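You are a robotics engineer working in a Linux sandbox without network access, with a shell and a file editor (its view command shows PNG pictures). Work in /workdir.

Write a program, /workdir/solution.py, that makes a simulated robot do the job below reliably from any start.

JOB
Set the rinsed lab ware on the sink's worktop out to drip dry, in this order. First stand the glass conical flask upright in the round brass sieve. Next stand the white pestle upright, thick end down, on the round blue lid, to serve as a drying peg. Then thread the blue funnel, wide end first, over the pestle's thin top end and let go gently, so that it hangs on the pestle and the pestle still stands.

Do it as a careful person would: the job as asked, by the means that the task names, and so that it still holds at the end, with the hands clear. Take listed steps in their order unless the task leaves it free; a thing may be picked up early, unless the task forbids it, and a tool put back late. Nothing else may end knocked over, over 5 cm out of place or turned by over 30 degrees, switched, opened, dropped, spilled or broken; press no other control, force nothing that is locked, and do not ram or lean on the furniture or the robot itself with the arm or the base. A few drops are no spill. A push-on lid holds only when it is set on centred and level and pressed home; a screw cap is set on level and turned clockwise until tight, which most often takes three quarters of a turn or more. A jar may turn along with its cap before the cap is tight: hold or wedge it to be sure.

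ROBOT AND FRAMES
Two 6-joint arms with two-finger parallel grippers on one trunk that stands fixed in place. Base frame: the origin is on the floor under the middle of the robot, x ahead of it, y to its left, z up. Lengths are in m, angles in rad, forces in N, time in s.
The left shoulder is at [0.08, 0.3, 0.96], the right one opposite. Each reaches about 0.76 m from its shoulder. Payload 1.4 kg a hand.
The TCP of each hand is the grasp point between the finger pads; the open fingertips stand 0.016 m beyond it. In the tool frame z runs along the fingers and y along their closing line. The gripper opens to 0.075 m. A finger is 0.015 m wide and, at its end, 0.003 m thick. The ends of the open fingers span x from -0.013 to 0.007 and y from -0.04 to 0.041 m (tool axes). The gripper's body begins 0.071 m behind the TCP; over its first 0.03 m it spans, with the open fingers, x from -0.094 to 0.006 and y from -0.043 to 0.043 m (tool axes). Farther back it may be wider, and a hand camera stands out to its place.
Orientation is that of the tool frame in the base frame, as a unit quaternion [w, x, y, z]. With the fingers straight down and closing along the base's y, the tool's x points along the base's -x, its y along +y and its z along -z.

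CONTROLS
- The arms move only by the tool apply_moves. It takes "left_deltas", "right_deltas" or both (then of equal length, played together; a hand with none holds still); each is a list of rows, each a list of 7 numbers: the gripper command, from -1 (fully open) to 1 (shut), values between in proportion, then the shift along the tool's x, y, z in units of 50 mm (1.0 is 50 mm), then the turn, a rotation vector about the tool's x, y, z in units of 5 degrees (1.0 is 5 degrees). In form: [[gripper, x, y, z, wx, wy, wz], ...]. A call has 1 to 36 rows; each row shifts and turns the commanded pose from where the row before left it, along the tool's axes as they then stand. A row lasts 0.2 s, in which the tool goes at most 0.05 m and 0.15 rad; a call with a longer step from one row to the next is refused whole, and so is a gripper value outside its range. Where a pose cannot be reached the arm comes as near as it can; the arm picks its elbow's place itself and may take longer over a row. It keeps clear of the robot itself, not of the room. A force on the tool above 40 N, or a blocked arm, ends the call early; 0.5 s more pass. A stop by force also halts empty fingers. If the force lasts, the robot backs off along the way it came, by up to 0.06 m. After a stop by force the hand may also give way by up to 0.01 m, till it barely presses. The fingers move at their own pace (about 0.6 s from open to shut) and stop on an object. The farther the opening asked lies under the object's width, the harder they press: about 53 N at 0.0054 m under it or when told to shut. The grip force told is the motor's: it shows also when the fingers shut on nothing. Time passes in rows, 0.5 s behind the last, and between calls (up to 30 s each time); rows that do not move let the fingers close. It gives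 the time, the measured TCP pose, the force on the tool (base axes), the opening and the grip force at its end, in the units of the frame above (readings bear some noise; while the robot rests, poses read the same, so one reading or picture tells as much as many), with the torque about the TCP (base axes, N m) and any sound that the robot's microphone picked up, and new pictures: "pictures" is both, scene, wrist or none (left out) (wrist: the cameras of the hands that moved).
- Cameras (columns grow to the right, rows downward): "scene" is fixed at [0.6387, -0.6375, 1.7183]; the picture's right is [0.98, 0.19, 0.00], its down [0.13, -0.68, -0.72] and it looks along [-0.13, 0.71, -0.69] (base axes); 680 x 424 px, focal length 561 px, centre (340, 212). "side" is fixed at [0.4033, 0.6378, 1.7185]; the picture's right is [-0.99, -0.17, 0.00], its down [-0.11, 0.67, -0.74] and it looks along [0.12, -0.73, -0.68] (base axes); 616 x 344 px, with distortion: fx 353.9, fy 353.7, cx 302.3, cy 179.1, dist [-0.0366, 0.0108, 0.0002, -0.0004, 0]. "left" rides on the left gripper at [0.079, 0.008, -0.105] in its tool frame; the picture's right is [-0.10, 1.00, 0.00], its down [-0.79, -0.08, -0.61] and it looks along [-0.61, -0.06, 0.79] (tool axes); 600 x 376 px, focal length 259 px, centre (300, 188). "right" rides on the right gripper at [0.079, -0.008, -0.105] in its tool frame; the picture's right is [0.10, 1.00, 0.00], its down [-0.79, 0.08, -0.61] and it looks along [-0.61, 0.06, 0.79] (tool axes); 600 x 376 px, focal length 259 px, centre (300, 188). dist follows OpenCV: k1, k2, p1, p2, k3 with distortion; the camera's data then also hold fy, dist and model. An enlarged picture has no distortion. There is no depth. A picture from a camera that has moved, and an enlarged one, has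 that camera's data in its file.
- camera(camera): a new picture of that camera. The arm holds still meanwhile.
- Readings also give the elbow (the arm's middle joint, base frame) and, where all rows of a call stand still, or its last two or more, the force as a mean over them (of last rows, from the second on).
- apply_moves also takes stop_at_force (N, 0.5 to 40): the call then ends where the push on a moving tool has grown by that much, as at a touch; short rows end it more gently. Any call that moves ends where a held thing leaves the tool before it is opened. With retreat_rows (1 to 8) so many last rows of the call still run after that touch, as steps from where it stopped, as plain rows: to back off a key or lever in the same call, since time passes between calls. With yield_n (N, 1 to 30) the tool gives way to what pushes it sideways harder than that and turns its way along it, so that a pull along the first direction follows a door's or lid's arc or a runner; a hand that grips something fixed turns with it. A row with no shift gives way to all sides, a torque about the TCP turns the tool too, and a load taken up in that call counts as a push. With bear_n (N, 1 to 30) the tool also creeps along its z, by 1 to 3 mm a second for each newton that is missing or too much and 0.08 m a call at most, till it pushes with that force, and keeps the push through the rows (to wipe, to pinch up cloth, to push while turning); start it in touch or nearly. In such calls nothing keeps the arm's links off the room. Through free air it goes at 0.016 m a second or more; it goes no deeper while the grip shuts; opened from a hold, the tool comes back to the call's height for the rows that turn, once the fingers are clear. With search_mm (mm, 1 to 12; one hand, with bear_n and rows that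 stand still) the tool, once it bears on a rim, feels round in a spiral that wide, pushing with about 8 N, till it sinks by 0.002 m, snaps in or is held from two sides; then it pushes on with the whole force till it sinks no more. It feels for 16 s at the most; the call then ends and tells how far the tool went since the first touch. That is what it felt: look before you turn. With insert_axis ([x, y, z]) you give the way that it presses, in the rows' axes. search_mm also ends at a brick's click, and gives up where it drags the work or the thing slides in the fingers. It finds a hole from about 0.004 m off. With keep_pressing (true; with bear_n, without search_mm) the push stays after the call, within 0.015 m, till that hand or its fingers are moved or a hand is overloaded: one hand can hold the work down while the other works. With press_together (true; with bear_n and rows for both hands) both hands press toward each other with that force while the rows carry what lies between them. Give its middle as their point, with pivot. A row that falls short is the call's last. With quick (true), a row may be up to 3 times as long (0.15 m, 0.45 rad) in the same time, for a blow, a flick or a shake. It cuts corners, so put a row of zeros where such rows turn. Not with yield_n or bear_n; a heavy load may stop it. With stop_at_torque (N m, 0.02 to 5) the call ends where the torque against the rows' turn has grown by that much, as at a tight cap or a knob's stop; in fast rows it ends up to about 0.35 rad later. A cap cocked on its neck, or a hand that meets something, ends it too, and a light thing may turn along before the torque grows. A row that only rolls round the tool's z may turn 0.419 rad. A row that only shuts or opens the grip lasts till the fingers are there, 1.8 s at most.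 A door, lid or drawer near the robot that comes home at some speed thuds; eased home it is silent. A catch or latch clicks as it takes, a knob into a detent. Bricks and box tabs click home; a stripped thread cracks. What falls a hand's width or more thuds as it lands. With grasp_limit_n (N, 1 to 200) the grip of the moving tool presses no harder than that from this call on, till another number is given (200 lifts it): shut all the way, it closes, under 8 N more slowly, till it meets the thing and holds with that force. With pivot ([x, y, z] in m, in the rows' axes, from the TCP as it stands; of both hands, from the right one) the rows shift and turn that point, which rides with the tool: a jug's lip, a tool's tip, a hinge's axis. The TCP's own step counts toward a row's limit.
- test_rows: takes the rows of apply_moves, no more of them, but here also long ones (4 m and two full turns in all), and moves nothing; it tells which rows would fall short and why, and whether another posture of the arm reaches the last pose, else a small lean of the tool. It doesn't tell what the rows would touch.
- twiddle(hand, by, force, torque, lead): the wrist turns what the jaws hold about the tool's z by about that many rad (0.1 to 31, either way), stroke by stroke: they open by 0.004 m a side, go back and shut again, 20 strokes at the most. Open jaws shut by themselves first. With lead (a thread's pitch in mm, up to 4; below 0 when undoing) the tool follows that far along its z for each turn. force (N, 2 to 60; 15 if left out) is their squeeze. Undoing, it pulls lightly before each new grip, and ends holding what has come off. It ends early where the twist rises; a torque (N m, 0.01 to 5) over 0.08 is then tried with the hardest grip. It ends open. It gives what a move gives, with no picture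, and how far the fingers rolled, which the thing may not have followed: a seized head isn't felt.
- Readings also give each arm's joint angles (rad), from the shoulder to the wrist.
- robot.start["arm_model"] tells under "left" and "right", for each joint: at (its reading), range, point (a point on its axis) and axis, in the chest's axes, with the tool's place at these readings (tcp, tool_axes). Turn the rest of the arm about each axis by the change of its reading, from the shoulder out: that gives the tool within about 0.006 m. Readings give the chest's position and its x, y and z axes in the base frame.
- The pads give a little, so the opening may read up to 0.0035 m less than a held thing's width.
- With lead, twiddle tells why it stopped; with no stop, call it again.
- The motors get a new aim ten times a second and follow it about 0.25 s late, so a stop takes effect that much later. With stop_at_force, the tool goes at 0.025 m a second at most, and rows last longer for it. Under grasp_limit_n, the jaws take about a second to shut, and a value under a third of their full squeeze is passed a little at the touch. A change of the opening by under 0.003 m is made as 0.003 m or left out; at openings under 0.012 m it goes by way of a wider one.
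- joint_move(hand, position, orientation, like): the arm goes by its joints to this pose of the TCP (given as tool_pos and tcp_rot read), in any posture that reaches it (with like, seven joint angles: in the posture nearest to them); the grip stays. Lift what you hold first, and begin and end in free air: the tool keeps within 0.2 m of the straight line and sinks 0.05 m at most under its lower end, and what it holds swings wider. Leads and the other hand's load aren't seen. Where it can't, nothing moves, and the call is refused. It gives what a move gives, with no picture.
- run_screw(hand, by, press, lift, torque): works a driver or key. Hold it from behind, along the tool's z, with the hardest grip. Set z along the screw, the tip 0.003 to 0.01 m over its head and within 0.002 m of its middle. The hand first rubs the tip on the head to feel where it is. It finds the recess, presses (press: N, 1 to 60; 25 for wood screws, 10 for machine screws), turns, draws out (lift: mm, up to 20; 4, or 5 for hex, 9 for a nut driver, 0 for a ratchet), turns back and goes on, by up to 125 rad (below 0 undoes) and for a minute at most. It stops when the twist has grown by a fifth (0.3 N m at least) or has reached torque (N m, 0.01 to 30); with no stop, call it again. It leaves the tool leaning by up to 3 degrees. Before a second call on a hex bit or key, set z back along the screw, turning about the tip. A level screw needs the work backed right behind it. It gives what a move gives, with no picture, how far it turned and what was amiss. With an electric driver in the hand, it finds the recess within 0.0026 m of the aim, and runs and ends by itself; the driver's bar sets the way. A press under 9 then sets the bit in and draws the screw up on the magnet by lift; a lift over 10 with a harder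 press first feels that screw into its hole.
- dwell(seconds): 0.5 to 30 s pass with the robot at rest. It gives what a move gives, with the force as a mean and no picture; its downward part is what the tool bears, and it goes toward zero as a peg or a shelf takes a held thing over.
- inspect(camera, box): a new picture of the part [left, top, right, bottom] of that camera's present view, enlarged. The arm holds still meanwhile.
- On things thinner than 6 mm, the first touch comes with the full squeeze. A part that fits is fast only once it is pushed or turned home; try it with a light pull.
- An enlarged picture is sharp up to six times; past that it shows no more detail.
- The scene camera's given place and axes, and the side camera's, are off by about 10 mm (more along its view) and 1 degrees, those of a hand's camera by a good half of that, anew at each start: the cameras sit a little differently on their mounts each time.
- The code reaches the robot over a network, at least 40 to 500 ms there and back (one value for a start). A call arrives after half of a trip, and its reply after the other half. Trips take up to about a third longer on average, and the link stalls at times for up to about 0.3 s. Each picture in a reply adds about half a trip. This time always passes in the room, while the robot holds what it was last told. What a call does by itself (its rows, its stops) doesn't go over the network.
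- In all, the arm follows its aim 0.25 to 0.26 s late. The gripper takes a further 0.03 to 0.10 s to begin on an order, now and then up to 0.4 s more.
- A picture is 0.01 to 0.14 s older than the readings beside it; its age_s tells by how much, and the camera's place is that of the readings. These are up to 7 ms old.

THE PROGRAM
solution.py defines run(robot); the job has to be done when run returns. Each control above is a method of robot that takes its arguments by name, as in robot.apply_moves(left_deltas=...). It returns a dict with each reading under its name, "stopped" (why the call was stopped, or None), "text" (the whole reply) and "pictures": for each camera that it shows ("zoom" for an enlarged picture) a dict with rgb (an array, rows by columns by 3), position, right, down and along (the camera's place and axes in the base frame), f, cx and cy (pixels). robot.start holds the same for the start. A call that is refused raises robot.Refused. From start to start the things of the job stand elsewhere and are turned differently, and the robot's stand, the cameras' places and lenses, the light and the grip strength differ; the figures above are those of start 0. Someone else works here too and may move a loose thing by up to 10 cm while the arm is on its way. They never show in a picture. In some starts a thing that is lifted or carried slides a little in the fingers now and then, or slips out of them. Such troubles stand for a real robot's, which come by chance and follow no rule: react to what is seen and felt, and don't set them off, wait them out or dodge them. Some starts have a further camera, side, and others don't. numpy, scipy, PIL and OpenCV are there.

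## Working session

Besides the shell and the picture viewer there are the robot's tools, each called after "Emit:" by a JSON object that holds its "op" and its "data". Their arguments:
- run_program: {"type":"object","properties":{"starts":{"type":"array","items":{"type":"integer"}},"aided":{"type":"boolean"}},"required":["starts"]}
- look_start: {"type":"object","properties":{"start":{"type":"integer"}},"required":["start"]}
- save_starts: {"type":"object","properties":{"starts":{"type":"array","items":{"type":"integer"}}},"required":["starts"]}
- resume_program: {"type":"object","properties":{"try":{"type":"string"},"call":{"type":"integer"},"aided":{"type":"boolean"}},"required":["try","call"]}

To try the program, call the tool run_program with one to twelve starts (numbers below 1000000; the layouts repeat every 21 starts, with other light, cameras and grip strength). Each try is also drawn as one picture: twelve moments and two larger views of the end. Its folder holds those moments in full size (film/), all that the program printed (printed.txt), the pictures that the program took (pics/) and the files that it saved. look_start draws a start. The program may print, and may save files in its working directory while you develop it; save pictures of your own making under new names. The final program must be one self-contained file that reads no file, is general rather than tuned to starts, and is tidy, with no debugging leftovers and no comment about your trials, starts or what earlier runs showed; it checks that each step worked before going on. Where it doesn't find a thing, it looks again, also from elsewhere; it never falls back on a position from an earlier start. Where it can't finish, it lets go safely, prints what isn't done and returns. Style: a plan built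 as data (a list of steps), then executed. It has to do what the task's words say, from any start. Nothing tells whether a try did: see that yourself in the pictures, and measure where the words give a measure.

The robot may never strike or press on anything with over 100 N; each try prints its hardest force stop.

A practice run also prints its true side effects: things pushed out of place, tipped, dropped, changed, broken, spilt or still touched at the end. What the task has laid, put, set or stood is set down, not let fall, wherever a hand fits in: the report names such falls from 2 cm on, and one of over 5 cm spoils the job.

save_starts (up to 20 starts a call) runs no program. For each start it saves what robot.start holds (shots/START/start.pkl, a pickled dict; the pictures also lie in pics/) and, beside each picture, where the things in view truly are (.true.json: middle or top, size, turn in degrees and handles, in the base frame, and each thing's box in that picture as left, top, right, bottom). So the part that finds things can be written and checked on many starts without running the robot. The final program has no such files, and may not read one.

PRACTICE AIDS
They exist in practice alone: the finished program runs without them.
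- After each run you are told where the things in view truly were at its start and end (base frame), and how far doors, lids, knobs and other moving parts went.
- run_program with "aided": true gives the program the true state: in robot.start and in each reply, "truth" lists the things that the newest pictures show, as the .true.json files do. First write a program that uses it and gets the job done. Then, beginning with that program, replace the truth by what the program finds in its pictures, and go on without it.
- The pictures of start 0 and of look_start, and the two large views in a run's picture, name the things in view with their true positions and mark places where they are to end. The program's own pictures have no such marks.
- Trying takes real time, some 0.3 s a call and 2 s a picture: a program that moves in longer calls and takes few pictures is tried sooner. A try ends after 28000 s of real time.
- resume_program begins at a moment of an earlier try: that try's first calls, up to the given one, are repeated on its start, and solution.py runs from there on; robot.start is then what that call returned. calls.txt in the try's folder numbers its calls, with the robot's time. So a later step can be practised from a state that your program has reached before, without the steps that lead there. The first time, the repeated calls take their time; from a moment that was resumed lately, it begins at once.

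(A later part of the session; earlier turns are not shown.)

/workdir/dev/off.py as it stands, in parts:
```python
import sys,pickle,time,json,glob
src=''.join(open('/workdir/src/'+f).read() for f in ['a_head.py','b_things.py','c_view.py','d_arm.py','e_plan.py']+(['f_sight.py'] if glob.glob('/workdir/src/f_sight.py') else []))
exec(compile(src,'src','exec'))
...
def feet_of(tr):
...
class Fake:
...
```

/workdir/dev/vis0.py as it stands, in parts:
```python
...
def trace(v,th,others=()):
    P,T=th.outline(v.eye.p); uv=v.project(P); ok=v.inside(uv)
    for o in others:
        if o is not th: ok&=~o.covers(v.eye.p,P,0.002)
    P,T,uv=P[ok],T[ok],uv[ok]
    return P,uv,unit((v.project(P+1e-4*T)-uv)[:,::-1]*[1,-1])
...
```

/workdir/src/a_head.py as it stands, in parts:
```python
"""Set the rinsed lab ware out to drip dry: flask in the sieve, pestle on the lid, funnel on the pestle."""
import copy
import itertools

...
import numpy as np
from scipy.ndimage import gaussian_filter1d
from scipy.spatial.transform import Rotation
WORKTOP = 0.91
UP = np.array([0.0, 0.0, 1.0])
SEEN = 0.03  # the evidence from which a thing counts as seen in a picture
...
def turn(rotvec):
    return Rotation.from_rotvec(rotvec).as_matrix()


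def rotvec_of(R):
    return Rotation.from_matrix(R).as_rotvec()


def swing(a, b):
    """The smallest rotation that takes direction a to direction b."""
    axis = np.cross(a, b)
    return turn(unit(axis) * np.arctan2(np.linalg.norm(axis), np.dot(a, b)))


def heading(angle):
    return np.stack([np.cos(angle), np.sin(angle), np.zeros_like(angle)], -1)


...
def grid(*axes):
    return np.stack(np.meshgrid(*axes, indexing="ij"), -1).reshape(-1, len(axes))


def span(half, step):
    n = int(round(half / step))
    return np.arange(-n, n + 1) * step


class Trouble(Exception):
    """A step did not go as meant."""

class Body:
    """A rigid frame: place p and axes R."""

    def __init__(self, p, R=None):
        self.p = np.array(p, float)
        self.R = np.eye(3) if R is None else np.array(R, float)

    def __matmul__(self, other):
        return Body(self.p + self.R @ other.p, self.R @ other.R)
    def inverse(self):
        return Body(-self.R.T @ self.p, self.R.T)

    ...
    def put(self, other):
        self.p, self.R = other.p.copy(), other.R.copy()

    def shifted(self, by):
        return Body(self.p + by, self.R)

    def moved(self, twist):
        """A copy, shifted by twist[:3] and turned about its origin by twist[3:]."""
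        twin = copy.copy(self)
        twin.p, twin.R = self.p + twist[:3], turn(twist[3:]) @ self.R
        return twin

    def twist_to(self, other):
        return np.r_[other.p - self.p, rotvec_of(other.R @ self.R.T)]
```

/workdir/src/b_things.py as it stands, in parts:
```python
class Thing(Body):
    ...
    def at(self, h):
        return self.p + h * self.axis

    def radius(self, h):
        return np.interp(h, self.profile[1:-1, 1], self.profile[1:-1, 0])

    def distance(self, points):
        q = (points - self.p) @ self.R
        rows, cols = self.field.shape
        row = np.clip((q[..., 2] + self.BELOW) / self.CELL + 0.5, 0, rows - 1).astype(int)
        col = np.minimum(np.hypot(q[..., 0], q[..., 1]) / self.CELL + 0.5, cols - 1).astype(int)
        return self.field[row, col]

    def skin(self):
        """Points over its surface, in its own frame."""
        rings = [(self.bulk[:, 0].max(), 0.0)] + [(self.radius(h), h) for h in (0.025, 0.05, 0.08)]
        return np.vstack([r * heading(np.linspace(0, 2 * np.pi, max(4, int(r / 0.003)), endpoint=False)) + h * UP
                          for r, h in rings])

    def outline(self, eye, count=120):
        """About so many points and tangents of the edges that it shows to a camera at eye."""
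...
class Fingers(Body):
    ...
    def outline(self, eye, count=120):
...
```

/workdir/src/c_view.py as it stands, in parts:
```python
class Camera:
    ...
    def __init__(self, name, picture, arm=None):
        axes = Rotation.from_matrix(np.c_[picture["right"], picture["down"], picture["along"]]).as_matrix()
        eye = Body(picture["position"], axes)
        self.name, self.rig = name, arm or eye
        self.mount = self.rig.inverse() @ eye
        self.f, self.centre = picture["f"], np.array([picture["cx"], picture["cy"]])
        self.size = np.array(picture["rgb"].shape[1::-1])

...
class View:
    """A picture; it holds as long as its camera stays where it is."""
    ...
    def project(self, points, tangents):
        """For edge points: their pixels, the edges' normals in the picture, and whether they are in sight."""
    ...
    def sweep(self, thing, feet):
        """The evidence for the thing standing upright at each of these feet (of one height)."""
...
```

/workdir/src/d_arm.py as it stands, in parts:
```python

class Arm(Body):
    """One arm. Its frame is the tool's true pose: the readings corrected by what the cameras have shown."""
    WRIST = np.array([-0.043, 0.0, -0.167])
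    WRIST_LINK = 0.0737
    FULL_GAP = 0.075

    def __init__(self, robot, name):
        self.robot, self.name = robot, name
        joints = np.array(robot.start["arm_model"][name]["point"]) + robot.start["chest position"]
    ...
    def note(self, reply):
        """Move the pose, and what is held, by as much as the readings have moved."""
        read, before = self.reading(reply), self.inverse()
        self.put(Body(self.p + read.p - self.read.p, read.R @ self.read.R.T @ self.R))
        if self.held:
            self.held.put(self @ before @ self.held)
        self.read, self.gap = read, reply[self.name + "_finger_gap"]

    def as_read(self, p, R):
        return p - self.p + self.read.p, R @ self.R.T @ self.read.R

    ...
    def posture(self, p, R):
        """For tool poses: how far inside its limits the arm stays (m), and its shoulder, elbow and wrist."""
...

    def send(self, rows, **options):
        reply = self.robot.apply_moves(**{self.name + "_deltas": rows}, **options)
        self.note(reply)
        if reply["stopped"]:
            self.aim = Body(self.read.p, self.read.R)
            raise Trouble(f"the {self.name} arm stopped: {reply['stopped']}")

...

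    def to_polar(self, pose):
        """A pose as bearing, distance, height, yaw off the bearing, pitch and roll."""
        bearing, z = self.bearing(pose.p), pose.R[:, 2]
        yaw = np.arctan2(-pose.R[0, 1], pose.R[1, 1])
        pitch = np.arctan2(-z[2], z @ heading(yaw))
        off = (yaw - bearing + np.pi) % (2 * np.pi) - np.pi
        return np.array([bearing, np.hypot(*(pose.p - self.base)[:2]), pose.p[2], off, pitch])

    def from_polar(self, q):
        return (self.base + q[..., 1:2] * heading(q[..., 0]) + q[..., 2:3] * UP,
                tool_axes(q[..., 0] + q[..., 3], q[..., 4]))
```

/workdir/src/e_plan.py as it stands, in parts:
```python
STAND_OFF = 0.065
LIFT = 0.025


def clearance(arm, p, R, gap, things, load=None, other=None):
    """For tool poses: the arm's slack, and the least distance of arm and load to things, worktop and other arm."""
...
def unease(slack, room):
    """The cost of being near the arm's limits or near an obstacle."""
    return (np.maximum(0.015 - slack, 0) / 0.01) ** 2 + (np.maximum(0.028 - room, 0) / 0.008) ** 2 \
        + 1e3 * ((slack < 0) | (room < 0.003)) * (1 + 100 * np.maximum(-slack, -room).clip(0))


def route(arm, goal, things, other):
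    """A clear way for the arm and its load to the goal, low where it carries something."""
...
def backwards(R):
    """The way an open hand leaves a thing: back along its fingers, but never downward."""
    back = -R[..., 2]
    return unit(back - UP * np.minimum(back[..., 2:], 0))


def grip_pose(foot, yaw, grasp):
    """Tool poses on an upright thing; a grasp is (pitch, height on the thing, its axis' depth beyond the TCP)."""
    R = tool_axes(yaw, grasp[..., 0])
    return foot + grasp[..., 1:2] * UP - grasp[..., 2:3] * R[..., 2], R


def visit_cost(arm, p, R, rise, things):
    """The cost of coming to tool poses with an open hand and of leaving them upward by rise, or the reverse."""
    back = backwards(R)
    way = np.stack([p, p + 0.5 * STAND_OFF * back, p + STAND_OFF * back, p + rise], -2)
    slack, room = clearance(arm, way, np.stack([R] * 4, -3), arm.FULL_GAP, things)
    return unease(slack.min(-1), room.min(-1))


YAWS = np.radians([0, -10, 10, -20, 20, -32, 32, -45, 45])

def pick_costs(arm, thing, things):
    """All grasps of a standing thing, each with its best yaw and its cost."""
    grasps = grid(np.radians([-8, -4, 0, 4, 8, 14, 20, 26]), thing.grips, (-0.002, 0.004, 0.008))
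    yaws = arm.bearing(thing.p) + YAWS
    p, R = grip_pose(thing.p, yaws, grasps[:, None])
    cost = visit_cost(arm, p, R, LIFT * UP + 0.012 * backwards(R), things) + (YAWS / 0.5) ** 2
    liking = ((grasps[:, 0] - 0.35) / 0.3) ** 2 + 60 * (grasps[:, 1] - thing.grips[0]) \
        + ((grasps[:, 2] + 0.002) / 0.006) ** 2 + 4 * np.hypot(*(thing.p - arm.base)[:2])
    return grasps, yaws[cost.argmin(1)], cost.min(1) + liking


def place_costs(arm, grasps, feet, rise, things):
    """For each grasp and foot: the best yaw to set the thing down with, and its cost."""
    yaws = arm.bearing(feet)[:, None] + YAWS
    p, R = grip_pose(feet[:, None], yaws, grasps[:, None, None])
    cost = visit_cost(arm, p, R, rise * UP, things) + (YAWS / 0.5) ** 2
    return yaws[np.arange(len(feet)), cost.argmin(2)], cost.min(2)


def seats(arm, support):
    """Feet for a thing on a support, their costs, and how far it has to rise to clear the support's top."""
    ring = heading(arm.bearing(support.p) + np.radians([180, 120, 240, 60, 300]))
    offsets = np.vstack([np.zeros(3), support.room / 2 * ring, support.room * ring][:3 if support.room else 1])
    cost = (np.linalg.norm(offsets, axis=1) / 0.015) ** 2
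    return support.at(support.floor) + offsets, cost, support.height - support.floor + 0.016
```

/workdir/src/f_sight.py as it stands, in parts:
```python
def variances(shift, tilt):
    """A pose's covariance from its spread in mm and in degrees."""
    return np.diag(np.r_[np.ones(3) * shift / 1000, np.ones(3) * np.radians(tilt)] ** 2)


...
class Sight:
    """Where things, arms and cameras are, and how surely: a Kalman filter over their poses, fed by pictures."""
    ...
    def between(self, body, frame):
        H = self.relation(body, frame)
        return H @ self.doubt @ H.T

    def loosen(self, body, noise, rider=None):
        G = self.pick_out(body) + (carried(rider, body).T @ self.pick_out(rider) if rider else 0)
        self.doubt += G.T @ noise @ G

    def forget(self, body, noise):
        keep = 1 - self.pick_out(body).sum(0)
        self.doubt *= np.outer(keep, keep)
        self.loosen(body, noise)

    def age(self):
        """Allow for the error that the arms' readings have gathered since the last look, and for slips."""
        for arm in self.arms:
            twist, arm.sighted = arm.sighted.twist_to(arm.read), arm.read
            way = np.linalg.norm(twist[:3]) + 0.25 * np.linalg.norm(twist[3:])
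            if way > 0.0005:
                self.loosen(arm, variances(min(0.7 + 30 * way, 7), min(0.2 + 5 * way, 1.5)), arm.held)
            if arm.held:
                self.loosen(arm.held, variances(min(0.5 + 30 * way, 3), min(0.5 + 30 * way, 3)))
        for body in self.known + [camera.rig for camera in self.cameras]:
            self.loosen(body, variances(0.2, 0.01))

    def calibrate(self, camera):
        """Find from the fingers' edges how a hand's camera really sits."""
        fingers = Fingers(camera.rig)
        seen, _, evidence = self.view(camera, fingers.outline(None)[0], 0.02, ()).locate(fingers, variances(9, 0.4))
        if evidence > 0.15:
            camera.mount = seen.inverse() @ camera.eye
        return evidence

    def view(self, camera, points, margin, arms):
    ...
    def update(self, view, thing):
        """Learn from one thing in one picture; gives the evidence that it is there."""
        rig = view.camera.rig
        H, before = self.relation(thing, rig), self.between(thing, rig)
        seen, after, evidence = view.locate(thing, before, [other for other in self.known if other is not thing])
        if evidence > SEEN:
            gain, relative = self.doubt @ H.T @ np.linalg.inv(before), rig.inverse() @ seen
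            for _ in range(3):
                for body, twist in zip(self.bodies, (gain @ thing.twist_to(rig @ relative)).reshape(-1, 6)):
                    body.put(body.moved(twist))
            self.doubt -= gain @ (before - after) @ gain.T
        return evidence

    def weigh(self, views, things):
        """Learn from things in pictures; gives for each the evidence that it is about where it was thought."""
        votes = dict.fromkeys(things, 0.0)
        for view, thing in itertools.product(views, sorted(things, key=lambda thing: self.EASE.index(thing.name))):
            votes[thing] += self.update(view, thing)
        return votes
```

```bash
cd /workdir; python - <<'E'
s=open('src/d_arm.py').read()
a=s.index('    def send('); b=s.index('    def to_polar(')
s=s[:a]+'''    def send(self, rows):
        reply = self.robot.apply_moves(**{self.name + "_deltas": rows})
        self.note(reply)
        if reply["stopped"]:
            self.aim = self.read
            raise Trouble(f"the {self.name} arm stopped: {reply['stopped']}")

    def command(self, aims):
        """Play true poses, one to a row, drawn in where they lie beyond the arm's reach."""
        rows = []
        for aim in aims:
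            beyond = np.clip(0.001 - self.posture(aim.p, aim.R)[0], 0, 0.03) * (self.to_polar(aim)[1] > 0.4)
            aim = Body(*self.as_read(aim.p - beyond * heading(self.bearing(aim.p)), aim.R))
            step, self.aim = self.aim.inverse() @ aim, aim
            rows.append([self.grip, *(step.p / 0.05).tolist(), *(np.degrees(rotvec_of(step.R)) / 5).tolist()])
        for part in np.array_split(rows, -(-len(rows) // 36)):
            self.send(part.tolist())

    @property
    def lead(self):
        """The twist by which the command runs ahead of the soft joints."""
        return self.read.twist_to(self.aim)

    @property
    def bearing_lead(self):
        """The lead that bears the arm and its load against friction."""
        return np.r_[(0.012 if self.held else 0.004) * UP, 0, 0, 0]

    def follow(self, poses, speed, lead):
        """Go through poses at speed (m/s), starting and ending softly."""
        keys = [self.moved(self.lead)] + [pose.moved(lead) for pose in poses]
        twists = [a.twist_to(b) for a, b in zip(keys, keys[1:])]
        marks = np.cumsum([0] + [max(np.linalg.norm(twist[:3]) / (0.2 * speed),
                                     np.linalg.norm(twist[3:]) / min(0.09, 0.8 * speed), 1e-6) for twist in twists])
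        pace = np.r_[0.35, np.ones(int(marks[-1]) + 1), 0.35]
        places = np.interp(np.cumsum(pace) / pace.sum() * marks[-1], marks, np.arange(len(keys))) * (1 - 1e-9)
        self.command([keys[int(s)].moved(s % 1 * twists[int(s)]) for s in places])

    def slide(self, goal, within=0.002, tries=5, speed=0.05):
        """Go straight to a near goal, and work off what the soft joints leave of the way."""
        self.follow([goal], speed, self.bearing_lead if goal.p[2] > self.p[2] + 0.008 else capped(self.lead, 0.02, 0.04))
        for _ in range(tries):
            miss = self.twist_to(goal)
            if np.linalg.norm(miss[:3]) < within and np.linalg.norm(miss[3:]) < max(0.012, 4 * within):
                break
            self.follow([goal], speed, capped(self.lead - miss + capped(miss, 0.01, 0.03), 0.025, 0.05))
        if np.linalg.norm(goal.p - self.p) > 0.02:
            self.aim = self.read
            raise Trouble(f"the {self.name} arm did not get where it should")

    def set_gap(self, gap):
        self.grip = float(1 - 2 * gap / self.FULL_GAP)
        self.send([[self.grip, 0, 0, 0, 0, 0, 0]])

'''+s[b:]
s=s.replace('''"""A pose as bearing, distance, height, yaw off the bearing, pitch and roll."""''','''"""A pose as bearing, distance, height, yaw off the bearing and pitch."""''')
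s=s.replace('''class Arm(Body):''','''def capped(twist, shift, angle):
    return np.concatenate([part * min(1, most / (np.linalg.norm(part) + 1e-9))
                           for part, most in ((twist[:3], shift), (twist[3:], angle))])


class Arm(Body):''')
open('src/d_arm.py','w').write(s)
s=open('src/f_sight.py').read()
a=s.index('    def weigh(')
s=s[:a]+'''    def best_cameras(self, things, count, own=None):
        """The cameras that have the clearest view of the things, the working hand's own last."""
        def share(camera):
            view = View(camera, camera.first, self.arms)
            parts = [view.outline(thing, self.besides(thing), 40) for thing in things]
            return np.mean([free * view.project(points, tangents)[2].mean() if free else 0
                            for points, tangents, free in parts])

        shares = {camera: share(camera) for camera in self.cameras if camera.rig is not own}
        best = [camera for camera in sorted(shares, key=shares.get, reverse=True)[:count] if shares[camera] > 0.1]
        return sorted(best, key=self.cameras.index) + [camera for camera in self.cameras if camera.rig is own]

    def besides(self, thing):
        return [other for other in self.known if other is not thing]

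    def look(self, things, cameras):
        """Learn from pictures of these things; gives for each known thing the evidence that it is there."""
        self.age()
        votes = dict.fromkeys(sorted(self.known, key=lambda thing: self.EASE.index(thing.name)), 0.0)
        for camera in cameras:
            unsure = max(np.sqrt(np.trace(self.between(thing, camera.rig)[:3, :3])) for thing in things)
            view = self.view(camera, np.vstack([thing.place(thing.skin()) for thing in things]),
                             0.012 + 1.5 * unsure, self.arms)
            for thing in votes:
                if view and votes[thing] > -0.2:
                    votes[thing] += self.update(view, thing)
        return votes

    def stand(self, thing, foot, spread_mm):
        """Take a thing to stand upright about there, on the worktop or in the dish that lies there."""
        dishes = [other for other in self.besides(thing) if other.room and other.offset(foot) < other.width]
        thing.put(Body([*foot[:2], dishes[0].at(dishes[0].floor)[2] if dishes else WORKTOP]))
        loose = 3 if dishes or thing.name == "sieve" else 1
        self.forget(thing, variances(np.array([spread_mm, spread_mm, 0.4 * loose]), 0.2 * loose))

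    def confirm(self, thing, foot):
        """Look closely whether a thing stands about there; if it does not, nothing is learnt."""
        self.age()
        doubt, poses = self.doubt.copy(), [Body(body.p, body.R) for body in self.bodies]
        self.known = self.besides(thing) + [thing]
        self.stand(thing, foot, 12)
        if self.look([thing], self.best_cameras([thing], 4))[thing] > 0.15:
            return True
        self.known, self.doubt = self.besides(thing), doubt
        for body, pose in zip(self.bodies, poses):
            body.put(pose)
        return False

    def find(self, things, centre, radius):
        """Search the worktop round centre for standing things, with all cameras."""
        self.age()
        side = span(radius, 0.004)
        feet = grid(side + centre[0], side + centre[1], [WORKTOP])
        inside = (np.linalg.norm(feet - centre, axis=1) < radius) & (feet[:, 0] > 0.3) & (feet[:, 0] < 1.0)
        region = feet[inside][::7]
        views = [self.view(camera, np.vstack([region, region + 0.14 * UP]), 0.04, self.arms) for camera in self.cameras]
        for thing in things:
            total = np.zeros(len(feet))
            for view in filter(None, views):
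                found = np.full(len(feet), -1.0)
                found[inside] = view.sweep(thing, feet[inside])
                unsure = 0.002 + min(np.sqrt(np.trace(self.between(other, view.camera.rig)[:3, :3]))
                                     for other in self.known or [thing])
                slack = -0.04 * (span(2.5 * unsure, 0.004) / unsure) ** 2
                found = grey_dilation(found.reshape(len(side), -1), structure=slack[None])
                total += grey_dilation(found, structure=slack[:, None]).ravel()
            for other in self.known:
                if thing.room or not other.room:
                    total[other.offset(feet) < other.width + thing.width - 0.01] = -np.inf
            for _ in range(3):
                foot = feet[total.argmax()]
                if total.max() < 0.1 or self.confirm(thing, foot):
                    break
                total[np.linalg.norm(feet - foot, axis=1) < 0.035] = -np.inf
'''
s=s.replace("[other for other in self.known if other is not thing])\n        if evidence","self.besides(thing))\n        if evidence")
s=s.replace('''        for body in self.known + [camera.rig for camera in self.cameras]:
            self.loosen(body, variances(0.2, 0.01))''','''        for thing in self.known:
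            self.loosen(thing, variances(np.array([0.5, 0.5, 0.1]), 0.02))
        for camera in self.cameras:
            self.loosen(camera.rig, variances(0.2, 0.01))''')
s=s.replace("        if evidence > 0.15:\n            camera.mount = seen.inverse() @ camera.eye\n        return evidence\n","        if evidence > SEEN:\n            camera.mount = seen.inverse() @ camera.eye\n")
open('src/f_sight.py','w').write(s)
s=open('src/c_view.py').read()
s=s.replace("self.name, self.rig = name, arm or eye","self.name, self.first, self.rig = name, picture, arm or eye")
open('src/c_view.py','w').write(s)
s=open('src/b_things.py').read()
s=s.replace('''    def radius(self, h):''','''    def offset(self, points):
        """How far points lie to the side of its foot."""
        return np.linalg.norm((points - self.p)[..., :2], axis=-1)

    def radius(self, h):''')
s=s.replace("[(self.radius(h), h) for h in (0.025, 0.05, 0.08)]","[(self.radius(h), h) for h in self.height * np.array([0.2, 0.4, 0.65, 1])]")
open('src/b_things.py','w').write(s)
s=open('src/a_head.py').read()
s=s.replace("import gaussian_filter1d","import gaussian_filter1d, grey_dilation").replace("import copy\n","import collections\nimport copy\n")
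s=s.replace('''class Body:''','''class Change(Trouble):
    """A thing is no longer where the move was planned for."""


class Body:''')
open('src/a_head.py','w').write(s)
E
cat > src/g_job.py <<'E'


Step = collections.namedtuple("Step", "thing support words off lean stages")

# off: how far from the support's middle the thing may end (m)    lean: how far it may lean then (degrees)
# stages: the heights over its seat at which it is measured on the way down, and the error allowed to the side (m)
PLAN = [
    Step("flask", "sieve", "stand the flask upright in the sieve", 0.055, 6, ((0.008, 0.006), (-0.001, 0.012))),
    Step("pestle", "lid", "stand the pestle upright on the lid", 0.045, 5, ((0.006, 0.005), (-0.0005, 0.01))),
    Step("funnel", "pestle", "hang the funnel on the pestle", 0.012, 25,
         ((0.025, 0.004), (0.007, 0.002), (0.0005, 0.0025))),
]

# Where a free hand looks from: turn off the bearing to its subject, distance from the base, height, pitch.
PERCHES = [(0.0, 0.24, 1.15, 0.95), (0.25, 0.36, 1.22, 0.9), (-0.25, 0.30, 1.25, 0.8)]
WORK_AREA = np.array([0.6, -0.05, WORKTOP]), 0.65


class Job:
    """Carries out the steps of a plan."""

    def __init__(self, robot):
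        self.arms = [Arm(robot, "left"), Arm(robot, "right")]
        self.sight = Sight(robot, self.arms)
        self.things = self.sight.things
        self.homes = {}

    def other(self, arm):
        return self.arms[arm is self.arms[0]]

    def obstacles(self, besides=None):
        held = [arm.held for arm in self.arms]
        return [thing for thing in self.homes if thing is not besides and thing not in held]

    def is_done(self, step):
        thing, support = self.things[step.thing], self.things[step.support]
        if not all(body in self.sight.known and body in self.obstacles() for body in (thing, support)):
            return False
        rest = 0 if support.room else support.height - support.floor
        miss = thing.at(rest) - support.at(support.floor + rest)
        return np.hypot(*miss[:2]) < step.off and abs(miss[2]) < 0.008 and thing.tilt < step.lean

    # Looking

    def wake(self):
        """Check the hands' cameras, and bring the hands up from in front of the cupboard."""
        for camera in self.sight.cameras:
            if camera.rig in self.arms:
                self.sight.calibrate(camera)
        for arm in self.arms:
            bearing, _, z = arm.to_polar(arm)[:3]
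            way = [bearing, 0.24, max(z, 1.0), 0, 1.4], [bearing, 0.24, 1.15, 0, 1.05]
            arm.follow([Body(*arm.from_polar(np.array(q))) for q in way], 0.18, arm.bearing_lead)
            self.perch(arm, WORK_AREA[0])

    def perch(self, arm, subject, place=PERCHES[0]):
        """Take a free hand out of the way, to where its camera sees the subject."""
        aside, far, z, pitch = place
        goal = Body(*arm.from_polar(np.array([arm.bearing(subject) + aside, far, z, -aside, pitch])))
        if np.linalg.norm(arm.twist_to(goal) / [1, 1, 1, 6, 6, 6]) > 0.045:
            arm.follow(route(arm, goal, self.obstacles(), self.other(arm)), 0.16, arm.bearing_lead)

    def search(self):
        """Find the things whose place is not known: near where they were, then all over, then from elsewhere."""
        def missing():
            return [thing for thing in self.things.values() if thing not in self.sight.known]

        for thing in missing():
            if thing in self.homes:
                self.sight.find([thing], thing.p * [1, 1, 0] + WORKTOP * UP, 0.13)
        for place in PERCHES:
            for arm in self.arms:
                if missing() and not arm.held:
                    self.perch(arm, np.mean([thing.p for thing in self.homes] or [WORK_AREA[0]], 0), place)
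            if missing():
                self.sight.find(missing(), *WORK_AREA)
            if missing() and self.sight.known:
                self.sight.find(missing(), np.mean([thing.p for thing in self.sight.known], 0), 0.3)
            for thing in self.sight.known:
                self.homes.setdefault(thing, thing.p.copy())
        if missing():
            raise Trouble("not found standing: " + ", ".join(thing.name for thing in missing()))

    def check(self, arm, focus, count):
        """Look at the things in focus with the hand's own camera and so many others; react to what has changed."""
        sight, before = self.sight, {thing: thing.p.copy() for thing in self.obstacles()}
        if arm.held and arm.gap < 0.006:
            raise Trouble(f"the {arm.held.name} has left the hand")
        for thing, vote in sight.look(focus, sight.best_cameras(focus, count, arm)).items():
            if vote > -0.05 or sight.look([thing], sight.best_cameras([thing], 4, arm))[thing] > 0:
                continue
            if thing is arm.held:
                sight.loosen(thing, variances(10, 8))
                if sight.look([thing], sight.best_cameras([thing], 4, arm))[thing] < 0:
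                    raise Trouble(f"the {thing.name} is not seen in the hand")
            elif not sight.confirm(thing, thing.p) or thing.offset(before[thing]) > 0.008:
                raise Change(f"the {thing.name} has moved")

    # Choosing

    def free_spots(self, thing):
        """Bare places on the worktop, between where the things stood."""
        rims = np.vstack([home + other.width * heading(span(np.pi, 0.4)) for other, home in self.homes.items()])
        hull = cv2.convexHull(rims[:, :2].astype(np.float32))
        spots = np.vstack([self.homes[thing], grid(np.arange(0.3, 0.9, 0.025), span(0.7, 0.025), [WORKTOP])])
        free = np.array([cv2.pointPolygonTest(hull, tuple(spot[:2]), True) > thing.width - 0.004 for spot in spots])
        for other in self.obstacles(thing):
            free &= other.offset(spots) > other.bulk[:, 0].max() + thing.bulk[:, 0].max() + 0.012
        return spots[free]

    def ways_on(self, arm, thing, support, grasps):
        """For each grasp, the best seat on the support as (cost, support, foot, yaw, rise)."""
        feet, extra, rise = seats(arm, support)
        yaws, costs = place_costs(arm, grasps, feet, rise, self.obstacles(thing))
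        return [(costs[k, i] + extra[i], support, feet[i], yaws[k, i], rise) for k, i in enumerate((costs + extra).argmin(1))]

    def ways_aside(self, arm, thing, support, grasps):
        """The same for a bare spot, from which either arm can take the thing on to the support, if there is one."""
        spots = self.free_spots(thing)
        yaws, costs = place_costs(arm, grasps, spots, LIFT, self.obstacles(thing))
        for i, spot in enumerate(spots):
            if support and costs[:, i].min() < IMPOSSIBLE:
                costs[:, i] += min(self.best_grasp(hand, thing, spot, support, self.ways_on)[0] for hand in self.arms)
        return [(costs[k, i] + DETOUR, None, spots[i], yaws[k, i], LIFT) for k, i in enumerate(costs.argmin(1))]

    def best_grasp(self, arm, thing, foot, support, ways):
        """The cheapest grasp of the thing standing at foot, as (cost, arm, grasp, yaw)."""
        grasps, yaws, costs = pick_costs(arm, thing, foot, self.obstacles(thing))
        if costs.min() > IMPOSSIBLE:
            return costs.min(), arm, None, None
        few = np.argsort(costs)[:16]
        costs = costs[few] + [way[0] for way in ways(arm, thing, support, grasps[few])]
        return costs.min(), arm, grasps[few[costs.argmin()]], yaws[few[costs.argmin()]]

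    def choose(self, thing, support):
        options = []
        for ways in (self.ways_on, self.ways_aside):
            options += [self.best_grasp(arm, thing, thing.p, support, ways) for arm in self.arms]
            cost, *choice = min(options, key=lambda option: option[0])
            if cost < DETOUR + 10:
                break
        if cost > IMPOSSIBLE:
            raise Trouble(f"no arm can take the {thing.name} to the {support.name}")
        return choice

    # Acting

    def travel(self, arm, goal, focus):
        """Go to the goal in legs, and look after each whether all is as it was."""
        way = route(arm, goal, self.obstacles(), self.other(arm))
        steps = np.linalg.norm(np.diff([pose.p for pose in way], axis=0), axis=1)
        legs = np.digitize(np.r_[np.cumsum(steps[::-1])[::-1], 0], (0.05, 0.13, 0.25))
        for leg, poses in itertools.groupby(zip(legs, way), key=lambda pair: pair[0]):
            arm.follow([pose for _, pose in poses], 0.08 if arm.held else 0.14, arm.bearing_lead)
            self.check(arm, self.sight.known if leg else focus, 1 if leg else 3)

    def pick(self, thing, support):
        """Take a standing thing and lift it; gives the arm."""
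        arm, grasp, yaw = self.choose(thing, support)

        def pose(back):
            p, R = grip_pose(thing.p, yaw, grasp)
            return Body(p + back * backwards(R), R)

        self.perch(self.other(arm), (thing.p + support.p) / 2)
        self.travel(arm, pose(STAND_OFF), [thing])
        arm.slide(pose(STAND_OFF), 0.004)
        for back in (0.03, 0, 0, 0):
            arm.slide(pose(back), 0.003 if back else 0.002)
            self.check(arm, [thing], 1)
            miss = (pose(0).p - arm.p) @ arm.R
            if np.all(np.abs(miss) < (0.005, 0.002, 0.004)):
                break
        if np.any(np.abs(miss) > (0.009, 0.005, 0.006)):
            raise Trouble(f"the fingers did not get round the {thing.name}")
        arm.set_gap(0)
        if abs(arm.gap - 2 * thing.radius(grasp[1])) > 0.009:
            raise Trouble(f"the fingers did not shut on the {thing.name}")
        arm.held = thing
        self.sight.loosen(thing, variances(2.5, 2.5))
        arm.slide(arm.shifted(LIFT * UP + 0.012 * backwards(arm.R)), 0.008)
        self.check(arm, [thing], 2)
        return arm

    def place(self, arm, support, stages):
        """Set the held thing down on the support, or where that cannot be reached or is None, on a bare spot."""
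        thing, grasps = arm.held, held_grasp(arm)[None]
        options = self.ways_on(arm, thing, support, grasps) if support else []
        if not options or options[0][0] > DETOUR + 10:
            options += self.ways_aside(arm, thing, support, grasps)
        cost, support, foot, yaw, rise = min(options, key=lambda option: option[0])
        if cost > IMPOSSIBLE:
            raise Trouble(f"no place within reach for the {thing.name}")
        focus = [thing, support] if support else [thing]
        offset = foot - support.at(support.floor) if support else None

        def seat():
            return support.at(support.floor) + offset if support else foot

        self.perch(self.other(arm), foot)
        self.travel(arm, upright_pose(arm, foot + rise * UP, yaw), focus)
        for height, within in ((rise, 0.006),) + (stages if support else PLAN[1].stages):
            for _ in range(5):
                miss = thing.p - seat() - height * UP
                if np.hypot(*miss[:2]) < within and -0.003 < miss[2] < 0.002 + height / 4 and thing.tilt < 1.2:
                    break
                arm.slide(upright_pose(arm, seat() + height * UP, yaw), max(0.001, within / 3 * (height > 0.002)),
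                          tries=3, speed=0.04)
                self.check(arm, focus, 3)
            if np.hypot(*miss[:2]) > 2 * within or abs(miss[2]) > 0.005 + height / 2 or thing.tilt > 4:
                raise Trouble(f"the {thing.name} could not be lined up")
        self.let_go(arm)
        self.sight.loosen(thing, variances(3, 3))
        if support:
            self.sight.loosen(support, variances(np.array([1.5, 1.5, 0.3]), 0.5))
        self.check(arm, focus, 3)
        if thing.tilt < 4 and (not support or support.room):
            self.sight.stand(thing, thing.middle, 2)

    def let_go(self, arm):
        """Open the hand, gently at first, and draw it back."""
        arm.held = None
        arm.set_gap(min(arm.gap + 0.007, arm.FULL_GAP))
        arm.set_gap(arm.FULL_GAP)
        arm.follow([arm.shifted(STAND_OFF * backwards(arm.R))], 0.06, arm.bearing_lead)

    def recover(self):
        """After trouble: give up a thing that has left the hand, and get clear of the things."""
        for arm in self.arms:
            if arm.held and arm.gap < 0.006:
                self.sight.known.remove(arm.held)
                arm.held = None
            if arm.held:
                arm.follow([arm.shifted(0.02 * UP)], 0.04, arm.bearing_lead)
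            elif arm.grip > -1 or any(thing.distance(arm.p) < 0.03 for thing in self.obstacles()):
                self.let_go(arm)

    def advance(self, step):
        """Bring a step nearer to its end."""
        thing, support = self.things[step.thing], self.things[step.support]
        arm = next((arm for arm in self.arms if arm.held), None) or self.pick(thing, support)
        self.place(arm, support if arm.held is thing else None, step.stages)

    def withdraw(self):
        """Put down what is still held, take both hands clear, and look over the work."""
        for arm in self.arms:
            if arm.held:
                self.place(arm, None, ())
        for arm in self.arms:
            self.perch(arm, np.mean([thing.p for thing in self.homes] or [WORK_AREA[0]], 0))
        if self.sight.known:
            self.check(self.arms[0], self.sight.known, 3)

    def execute(self, plan):
        """Work at the first step that is not done, until none is left; gives those that are."""
        self.wake()
        troubles = 0
        for _ in range(20):
            try:
                self.search()
                todo = [step for step in plan if not self.is_done(step)]
                if not todo or troubles > 4:
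                    self.withdraw()
                    break
                self.advance(todo[0])
            except Trouble as trouble:
                print(trouble)
                troubles += not isinstance(trouble, Change)
                if troubles > 6:
                    break
                self.recover()
        return [step for step in plan if not self.is_done(step)]


def run(robot):
    for step in Job(robot).execute(PLAN):
        print("Not done:", step.words)
E
python - <<'E'
s=open('/workdir/src/e_plan.py').read()
s=s.replace("LIFT = 0.025\n","LIFT = 0.025\nDETOUR = 25  # the cost of setting a thing down on the way\nIMPOSSIBLE = 1000\n")
s=s.replace("+ 1e3 * ((slack","+ IMPOSSIBLE * ((slack").replace(">= 1e3:",">= IMPOSSIBLE:")
a=s.index('def pick_costs'); b=s.index('def place_costs')
s=s[:a]+'''def pick_costs(arm, thing, foot, things):
    """All grasps of a thing that stands at foot, each with its best yaw and its cost."""
    grasps = grid(np.radians([-12, -8, -4, 0, 4, 8, 14, 20, 26]), thing.grips, (-0.002, 0.004, 0.009))
    yaws = arm.bearing(foot) + YAWS
    p, R = grip_pose(foot, yaws, grasps[:, None])
    cost = visit_cost(arm, p, R, LIFT * UP + 0.012 * backwards(R), things) + (YAWS / 0.5) ** 2
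    liking = ((grasps[:, 0] - 0.35) / 0.3) ** 2 + 60 * (grasps[:, 1] - thing.grips[0]) \\
        + ((grasps[:, 2] + 0.002) / 0.006) ** 2 + 4 * np.hypot(*(foot - arm.base)[:2])
    return grasps, yaws[cost.argmin(1)], cost.min(1) + liking


def held_grasp(arm):
    """The grasp in which the arm really has its load."""
    axis, fingers, reach = arm.held.axis, arm.R[:, 2], arm.p - arm.held.p
    height, back = np.linalg.lstsq(np.c_[axis, fingers], reach, rcond=None)[0]
    return np.array([np.arcsin(-fingers @ axis), height, -back])


def upright_pose(arm, foot, yaw):
    """The tool's pose, pointing along yaw, at which its load stands upright at foot."""
    spin = swing(arm.held.axis, UP)
    fingers = spin @ arm.R[:, 2]
    spin = turn((yaw - np.arctan2(fingers[1], fingers[0])) * UP) @ spin
    return Body(foot + spin @ (arm.p - arm.held.p), spin @ arm.R)


'''+s[b:]
open('/workdir/src/e_plan.py','w').write(s)
E
cat > dev/hook.py <<'E'


# ---------------- development hook ----------------
import pickle, time, traceback
FULL={'flask':'conical flask','sieve':'test sieve','pestle':'porcelain pestle','lid':'quicklime tub lid','funnel':'funnel'}
HALF={'flask':.0725,'sieve':.025,'pestle':.06,'lid':.006,'funnel':.0625}
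np.set_printoptions(precision=1,suppress=True,linewidth=200)
DEV=dict(n=0,truth={},tilt={},calls=[],out=None,pics=0,job=None,rows=[],draw=True,t=0)
def say(*a): print('%3d'%DEV['n'],*a,file=DEV['out'],flush=True)
class Spy:
    def __init__(s,r): s.r=r; s.start=r.start; s.Refused=r.Refused; s.take(r.start)
    def take(s,r):
        DEV['t']=r.get('clock',DEV['t'])
        for t in r.get('truth',[]):
            for k,n in FULL.items():
                if t['name']==n and 'centre' in t:
                    p=np.array(t['centre'])
                    if k=='funnel': p-=0.01*heading(np.radians(t.get('yaw',0)))
                    j=DEV['job']
                    if j and k in DEV['truth'] and not any(a.held is j.things[k] for a in j.arms) and np.linalg.norm(p-DEV['truth'][k])>.0035:
                        say('  TRUE MOVE',k,(p-DEV['truth'][k])*1000,'tilt',t.get('tilt'),'to',p*1000,'hands',[int(1000*np.linalg.norm(a.p-DEV['truth'][k])) for a in j.arms])
                    DEV['truth'][k]=p; DEV['tilt'][k]=t.get('tilt')
    def __getattr__(s,name):
        def f(**k):
            r=getattr(s.r,name)(**k); DEV['n']+=1; s.take(r); DEV['pics']+=len(r.get('pictures') or ())
            DEV['calls'].append((name,k,dict(r,pictures={c:dict(p,rgb=None) for c,p in (r.get('pictures') or {}).items()})))
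            if r.get('stopped') or 'sound' in r: say('  STOP',r.get('stopped'),r.get('sound'))
            return r
        return f
def wrap(cls,name,before=None,after=None):
    f=getattr(cls,name)
    def g(s,*a,**k):
        if before: before(s,*a,**k)
        try: r=f(s,*a,**k)
        except Trouble as e:
            if not getattr(e,'told',0): e.told=1; say('  TROUBLE',e)
            raise
        if after: after(s,r,*a,**k)
        return r
    setattr(cls,name,g)
EV=[]
def rel(j,a,b):
    T=DEV['truth']
    return (a.at(HALF[a.name])-b.at(HALF[b.name])-T[a.name]+T[b.name])*1000 if a.name in T and b.name in T else ''
def after_look(S,votes,things,cams):
    j=DEV['job']; o=[]
    for v in dict.fromkeys(e[0] for e in EV):
        o.append(v.camera.name[:2]+':'+','.join('%s%d'%(t.name[:2],100*e) for w,t,e in EV if w is v and e))
        if DEV['draw']:
            im=v.image.astype(np.uint8)[...,::-1].copy()
            for th in S.known:
                P,T,_=v.outline(th,S.besides(th),120)
                uv,n,ok=v.project(P,T)
                for u in uv[ok]: cv2.circle(im,tuple(np.round(u*16).astype(int)),12,(0,0,255),-1,cv2.LINE_AA,4)
            cv2.putText(im,'%d %s'%(v.n,o[-1]),(4,14),0,.5,(0,255,255),1); cv2.imwrite('o%03d.jpg'%v.n,im,[1,80])
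    EV.clear(); th=things[0] if len(things)<3 else None; x=''
    if th and len(S.known)>1:
        ref=things[1] if len(things)>1 else S.things['lid' if th.name!='lid' and S.things['lid'] in S.known else 'sieve']
        if ref is not th: x='%s err%s sd%s tilt%.1f/%s'%(th.name,rel(j,th,ref),np.sqrt(np.diag(S.between(th,ref))[:3])*1000,th.tilt,DEV['tilt'].get(th.name))
        if len(things)>1: x+=' at%s'%((th.p-ref.at(ref.floor))*1000)
    if cams and cams[-1].rig in j.arms:
        a=cams[-1].rig; x+=' arm%s%s'%(np.round((a.p-a.read.p)*1000),np.degrees(rotvec_of(a.read.R.T@a.R)))
        DEV['rows'].append((DEV['n'],a.name,a.read.p,a.read.R,a.p,a.R,a.held and a.held.name,a.lead,{k:(t.at(HALF[k]),DEV['truth'].get(k)) for k,t in S.things.items() if t in S.known}))
    say(' '.join(o),x)
wrap(Sight,'update',after=lambda s,r,v,t:EV.append((v,t,r)))
wrap(Sight,'view',after=lambda s,r,*a:r and setattr(r,'n',DEV['n']))
wrap(Sight,'look',after=after_look)
wrap(Sight,'find',before=lambda s,t,c,r:say('FIND',[x.name for x in t],r))
wrap(Sight,'confirm',after=lambda s,r,t,f:say('  confirm',t.name,r,f*1000,'true',DEV['truth'].get(t.name,0)*1000))
wrap(Job,'wake',before=lambda s:DEV.update(job=s))
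wrap(Job,'choose',after=lambda s,r,t,u:say('PICK',t.name,r[0].name,'r%.3f'%np.hypot(*(t.p-r[0].base)[:2]),'pitch%.0f'%np.degrees(r[1][0]),r[1][1:]*1000,'yaw%.0f'%np.degrees(r[2]-r[0].bearing(t.p))))
wrap(Job,'place',before=lambda s,a,u,st:say('PLACE',a.held.name,u and u.name,'gap%.1f'%(a.gap*1000),held_grasp(a)*[57.3,1000,1000]))
wrap(Job,'let_go',before=lambda s,a:say('LET GO'))
for _n in('check','travel','search','pick','perch','withdraw'): wrap(Job,_n)
wrap(Arm,'slide',after=lambda s,r,g,*a,**k:say('   slide miss',s.twist_to(g)*[1e3,1e3,1e3,57,57,57],'lead',s.lead*[1e3,1e3,1e3,57,57,57]))
_run=run
def run(robot):
    DEV['out']=open('out.txt','w'); t0=time.time()
    try: _run(Spy(robot))
    except Exception: say(traceback.format_exc()); print(traceback.format_exc()[-600:])
    finally:
        say('END sim %.0f real %.0f cpu %.0f pics %d'%(DEV['t'],time.time()-t0,time.process_time(),DEV['pics']))
        pickle.dump(dict(start=robot.start,calls=DEV['calls'],rows=DEV['rows']),open('log.pkl','wb'))
E
cat > build.sh <<'E'
cd /workdir; cat src/a_head.py src/b_things.py src/c_view.py src/d_arm.py src/e_plan.py src/f_sight.py src/g_job.py > solution.py
[ "$1" = final ] || cat dev/hook.py >> solution.py
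python -m py_compile solution.py && wc -l solution.py
E
sed -i "s/+(\['f_sight.py'\] if glob.glob('\/workdir\/src\/f_sight.py') else \[\])/+['f_sight.py','g_job.py']/" dev/off.py
sh build.sh; df -h /workdir | tail -1; ls runs/008_start0/pics | head -8; head -c 400 shots/0/pics/000_scene.true.json
cat > dev/t4.py <<'E'
from off import *
# choice of arm and grasp over all layouts
for s in range(21):
    st=pickle.load(open(f'../shots/{s}/start.pkl','rb')); T={}
    for f in glob.glob(f'../shots/{s}/pics/*.true.json'):
        d=json.load(open(f)); T.update(feet_of(d if isinstance(d,list) else d['things']))
    J=Job(Fake(st))
    for k,t in J.things.items(): t.p=T[k]; J.homes[t]=t.p.copy(); J.sight.known.append(t)
    o=[];t0=time.time()
    for step in PLAN:
        th,su=J.things[step.thing],J.things[step.support]
        for _ in range(3):
            try: a,g,y=J.choose(th,su)
            except Trouble as e: o.append('FAIL'); break
            c=J.best_grasp(a,th,th.p,su,J.ways_on)[0]
            op=J.ways_on(a,th,su,g[None])
            if op[0][0]>DETOUR+10: op+=J.ways_aside(a,th,su,g[None])
            w=min(op,key=lambda x:x[0]); o.append('%s%s r%.0f p%.0f h%.0f d%.0f c%.0f %s'%(step.thing[:2],a.name[0].upper(),1000*np.hypot(*(th.p-a.base)[:2]),np.degrees(g[0]),g[1]*1e3,g[2]*1e3,c,'off%.0f'%(1000*su.offset(w[2])) if w[1] else 'RELAY'))
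            th.p=w[2]
            if w[1]: break
    print(s,' | '.join(o),len(J.free_spots(J.things['flask'])),'%.0fs'%(time.time()-t0))
E
cd dev; python t4.py
```

```text
1213 solution.py
/dev/vda        252G  2.4G   79G   3% /
000_left.json
000_left.png
000_right.json
000_right.png
000_scene.json
000_scene.png
000_side.json
000_side.png
{"time_s": 0.0, "things": [{"name": "conical flask", "centre": [0.734, 0.037, 0.982], "size": [0.084, 0.084, 0.145], "yaw": 56.0, "tilt": 0, "foot_top_z": [0.91, 1.055], "box": [435, 217, 483, 299]}, {"name": "test sieve", "centre": [0.552, 0.2, 0.935], "size": [0.2, 0.2, 0.05], "yaw": -180.0, "tilt": 0, "foot_top_z": [0.91, 0.96], "box": [324, 158, 423, 243]}, {"name": "porcelain pestle", "centre0 flL r723 p8 h122 d-2 c5 off15 | peR r661 p20 h98 d-2 c3 off0 | fuR r629 p20 h100 d-2 c3 off0 39 0s
1 flL r773 p0 h122 d9 c12 off15 | peR r604 p26 h108 d-2 c4 off0 | fuR r466 p20 h100 d-2 c2 off0 44 0s
2 flL r734 p8 h122 d-2 c5 off15 | peL r504 p20 h98 d-2 c3 off0 | fuL r389 p20 h100 d-2 c2 off0 54 0s
3 flL r740 p-4 h132 d9 c18 off15 | peR r707 p20 h98 d-2 c3 off0 | fuR r508 p20 h100 d-2 c2 off0 25 0s
4 flR r698 p14 h132 d4 c3587 RELAY | flL r752 p4 h132 d4 c7 off15 | peR r626 p26 h98 d-2 c3 off0 | fuR r487 p20 h100 d-2 c2 off0 40 2s
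5 flL r767 p0 h122 d9 c18 off15 | peR r755 p8 h108 d9 c10 off0 | fuL r674 p20 h100 d-2 c3 off0 39 0s
6 flR r723 p0 h132 d4 c11 off30 | peR r502 p26 h98 d-2 c3 off0 | fuR r409 p20 h100 d-2 c2 off0 43 0s
7 flL r567 p20 h122 d-2 c2 off0 | peL r547 p20 h98 d-2 c2 off0 | fuL r357 p20 h100 d-2 c1 off0 51 0s
8 flL r638 p26 h122 d-2 c3 off0 | peR r623 p26 h98 d-2 c3 off0 | fuR r479 p20 h100 d-2 c2 off0 35 0s
9 flR r747 p4 h122 d-2 c4999 RELAY | flL r727 p8 h122 d-2 c5 off15 | peR r590 p26 h98 d-2 c3 off0 | fuR r458 p20 h100 d-2 c2 off0 42 5s
10 flL r776 p-8 h132 d4 c16 off30 | peL r717 p14 h98 d-2 c3 off0 | fuL r534 p20 h100 d-2 c2 off0 53 0s
11 flR r707 p14 h122 d-2 c4 off15 | peR r719 p14 h98 d-2 c5 off0 | fuR r588 p20 h100 d-2 c2 off0 28 0s
12 flR r772 p0 h122 d9 c2925 RELAY | flL r730 p8 h122 d-2 c6 off15 | peR r541 p26 h98 d-2 c2 off0 | fuR r425 p20 h100 d-2 c2 off0 74 7s
13 flL r724 p14 h122 d4 c4 off0 | peL r591 p26 h98 d-2 c2 off0 | fuL r388 p20 h100 d-2 c2 off0 41 0s
14 flL r591 p20 h122 d-2 c2 off0 | peL r577 p26 h98 d-2 c3 off0 | fuL r413 p20 h100 d-2 c2 off0 34 0s
15 flL r603 p20 h122 d-2 c2 off0 | peL r627 p20 h98 d-2 c3 off0 | fuL r453 p20 h100 d-2 c2 off0 41 0s
16 flL r689 p20 h122 d-2 c3 off0 | peR r603 p20 h98 d-2 c3 off0 | fuR r434 p20 h100 d-2 c2 off0 26 0s
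17 flR r725 p8 h132 d-2 c1118 RELAY | flL r757 p4 h122 d4 c9 off15 | peR r496 p20 h98 d-2 c2 off0 | fuR r402 p20 h100 d-2 c2 off0 46 5s
18 flL r704 p14 h132 d-2 c5 off0 | peR r723 p8 h108 d-2 c5 off0 | fuR r487 p20 h100 d-2 c2 off0 52 0s
19 flL r774 p-4 h122 d9 c17 off15 | peR r737 p8 h108 d-2 c6 off0 | fuR r615 p20 h100 d-2 c2 off0 47 0s
20 flL r760 p4 h122 d4 c8 off15 | peL r578 p26 h98 d-2 c3 off0 | fuL r447 p20 h100 d-2 c2 off0 76 0s
```

```bash
cd /workdir; sh build.sh; wc -l src/*.py
```

```text
1213 solution.py
  110 src/a_head.py
  126 src/b_things.py
  178 src/c_view.py
  147 src/d_arm.py
  128 src/e_plan.py
  164 src/f_sight.py
  277 src/g_job.py
 1130 total
```

Emit:
{"op": "run_program", "data": {"starts": [0], "aided": true}}

```text
start 0: the program ran to its end; ended at 225 s after 290 calls; force stops 0; side effects: none; picture: runs/009_start0/film.png
truly, at the start (base frame, m): conical flask middle [0.734, 0.037, 0.982], turned 56.0 degrees; test sieve middle [0.552, 0.2, 0.935], turned -180.0 degrees; porcelain pestle middle [0.714, -0.201, 0.97], turned -6.0 degrees; quicklime tub lid middle [0.5, 0.006, 0.916], turned 175.0 degrees; funnel middle [0.666, -0.101, 0.972], turned -5.0 degrees
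truly, at the end (base frame, m): conical flask middle [0.54, 0.203, 0.992], turned 46.0 degrees; test sieve middle [0.552, 0.2, 0.935], turned -180.0 degrees; porcelain pestle middle [0.501, 0.009, 0.974], turned 20.0 degrees; quicklime tub lid middle [0.501, 0.007, 0.916], turned 175.0 degrees; funnel middle [0.511, 0.011, 1.026], turned 11.0 degrees
truly, parts that move: lime remover bottle trigger turns from 0 (shut) to 20 (open) degrees: -0 at the start, -0 to -0 on the way, -0 at the end
```

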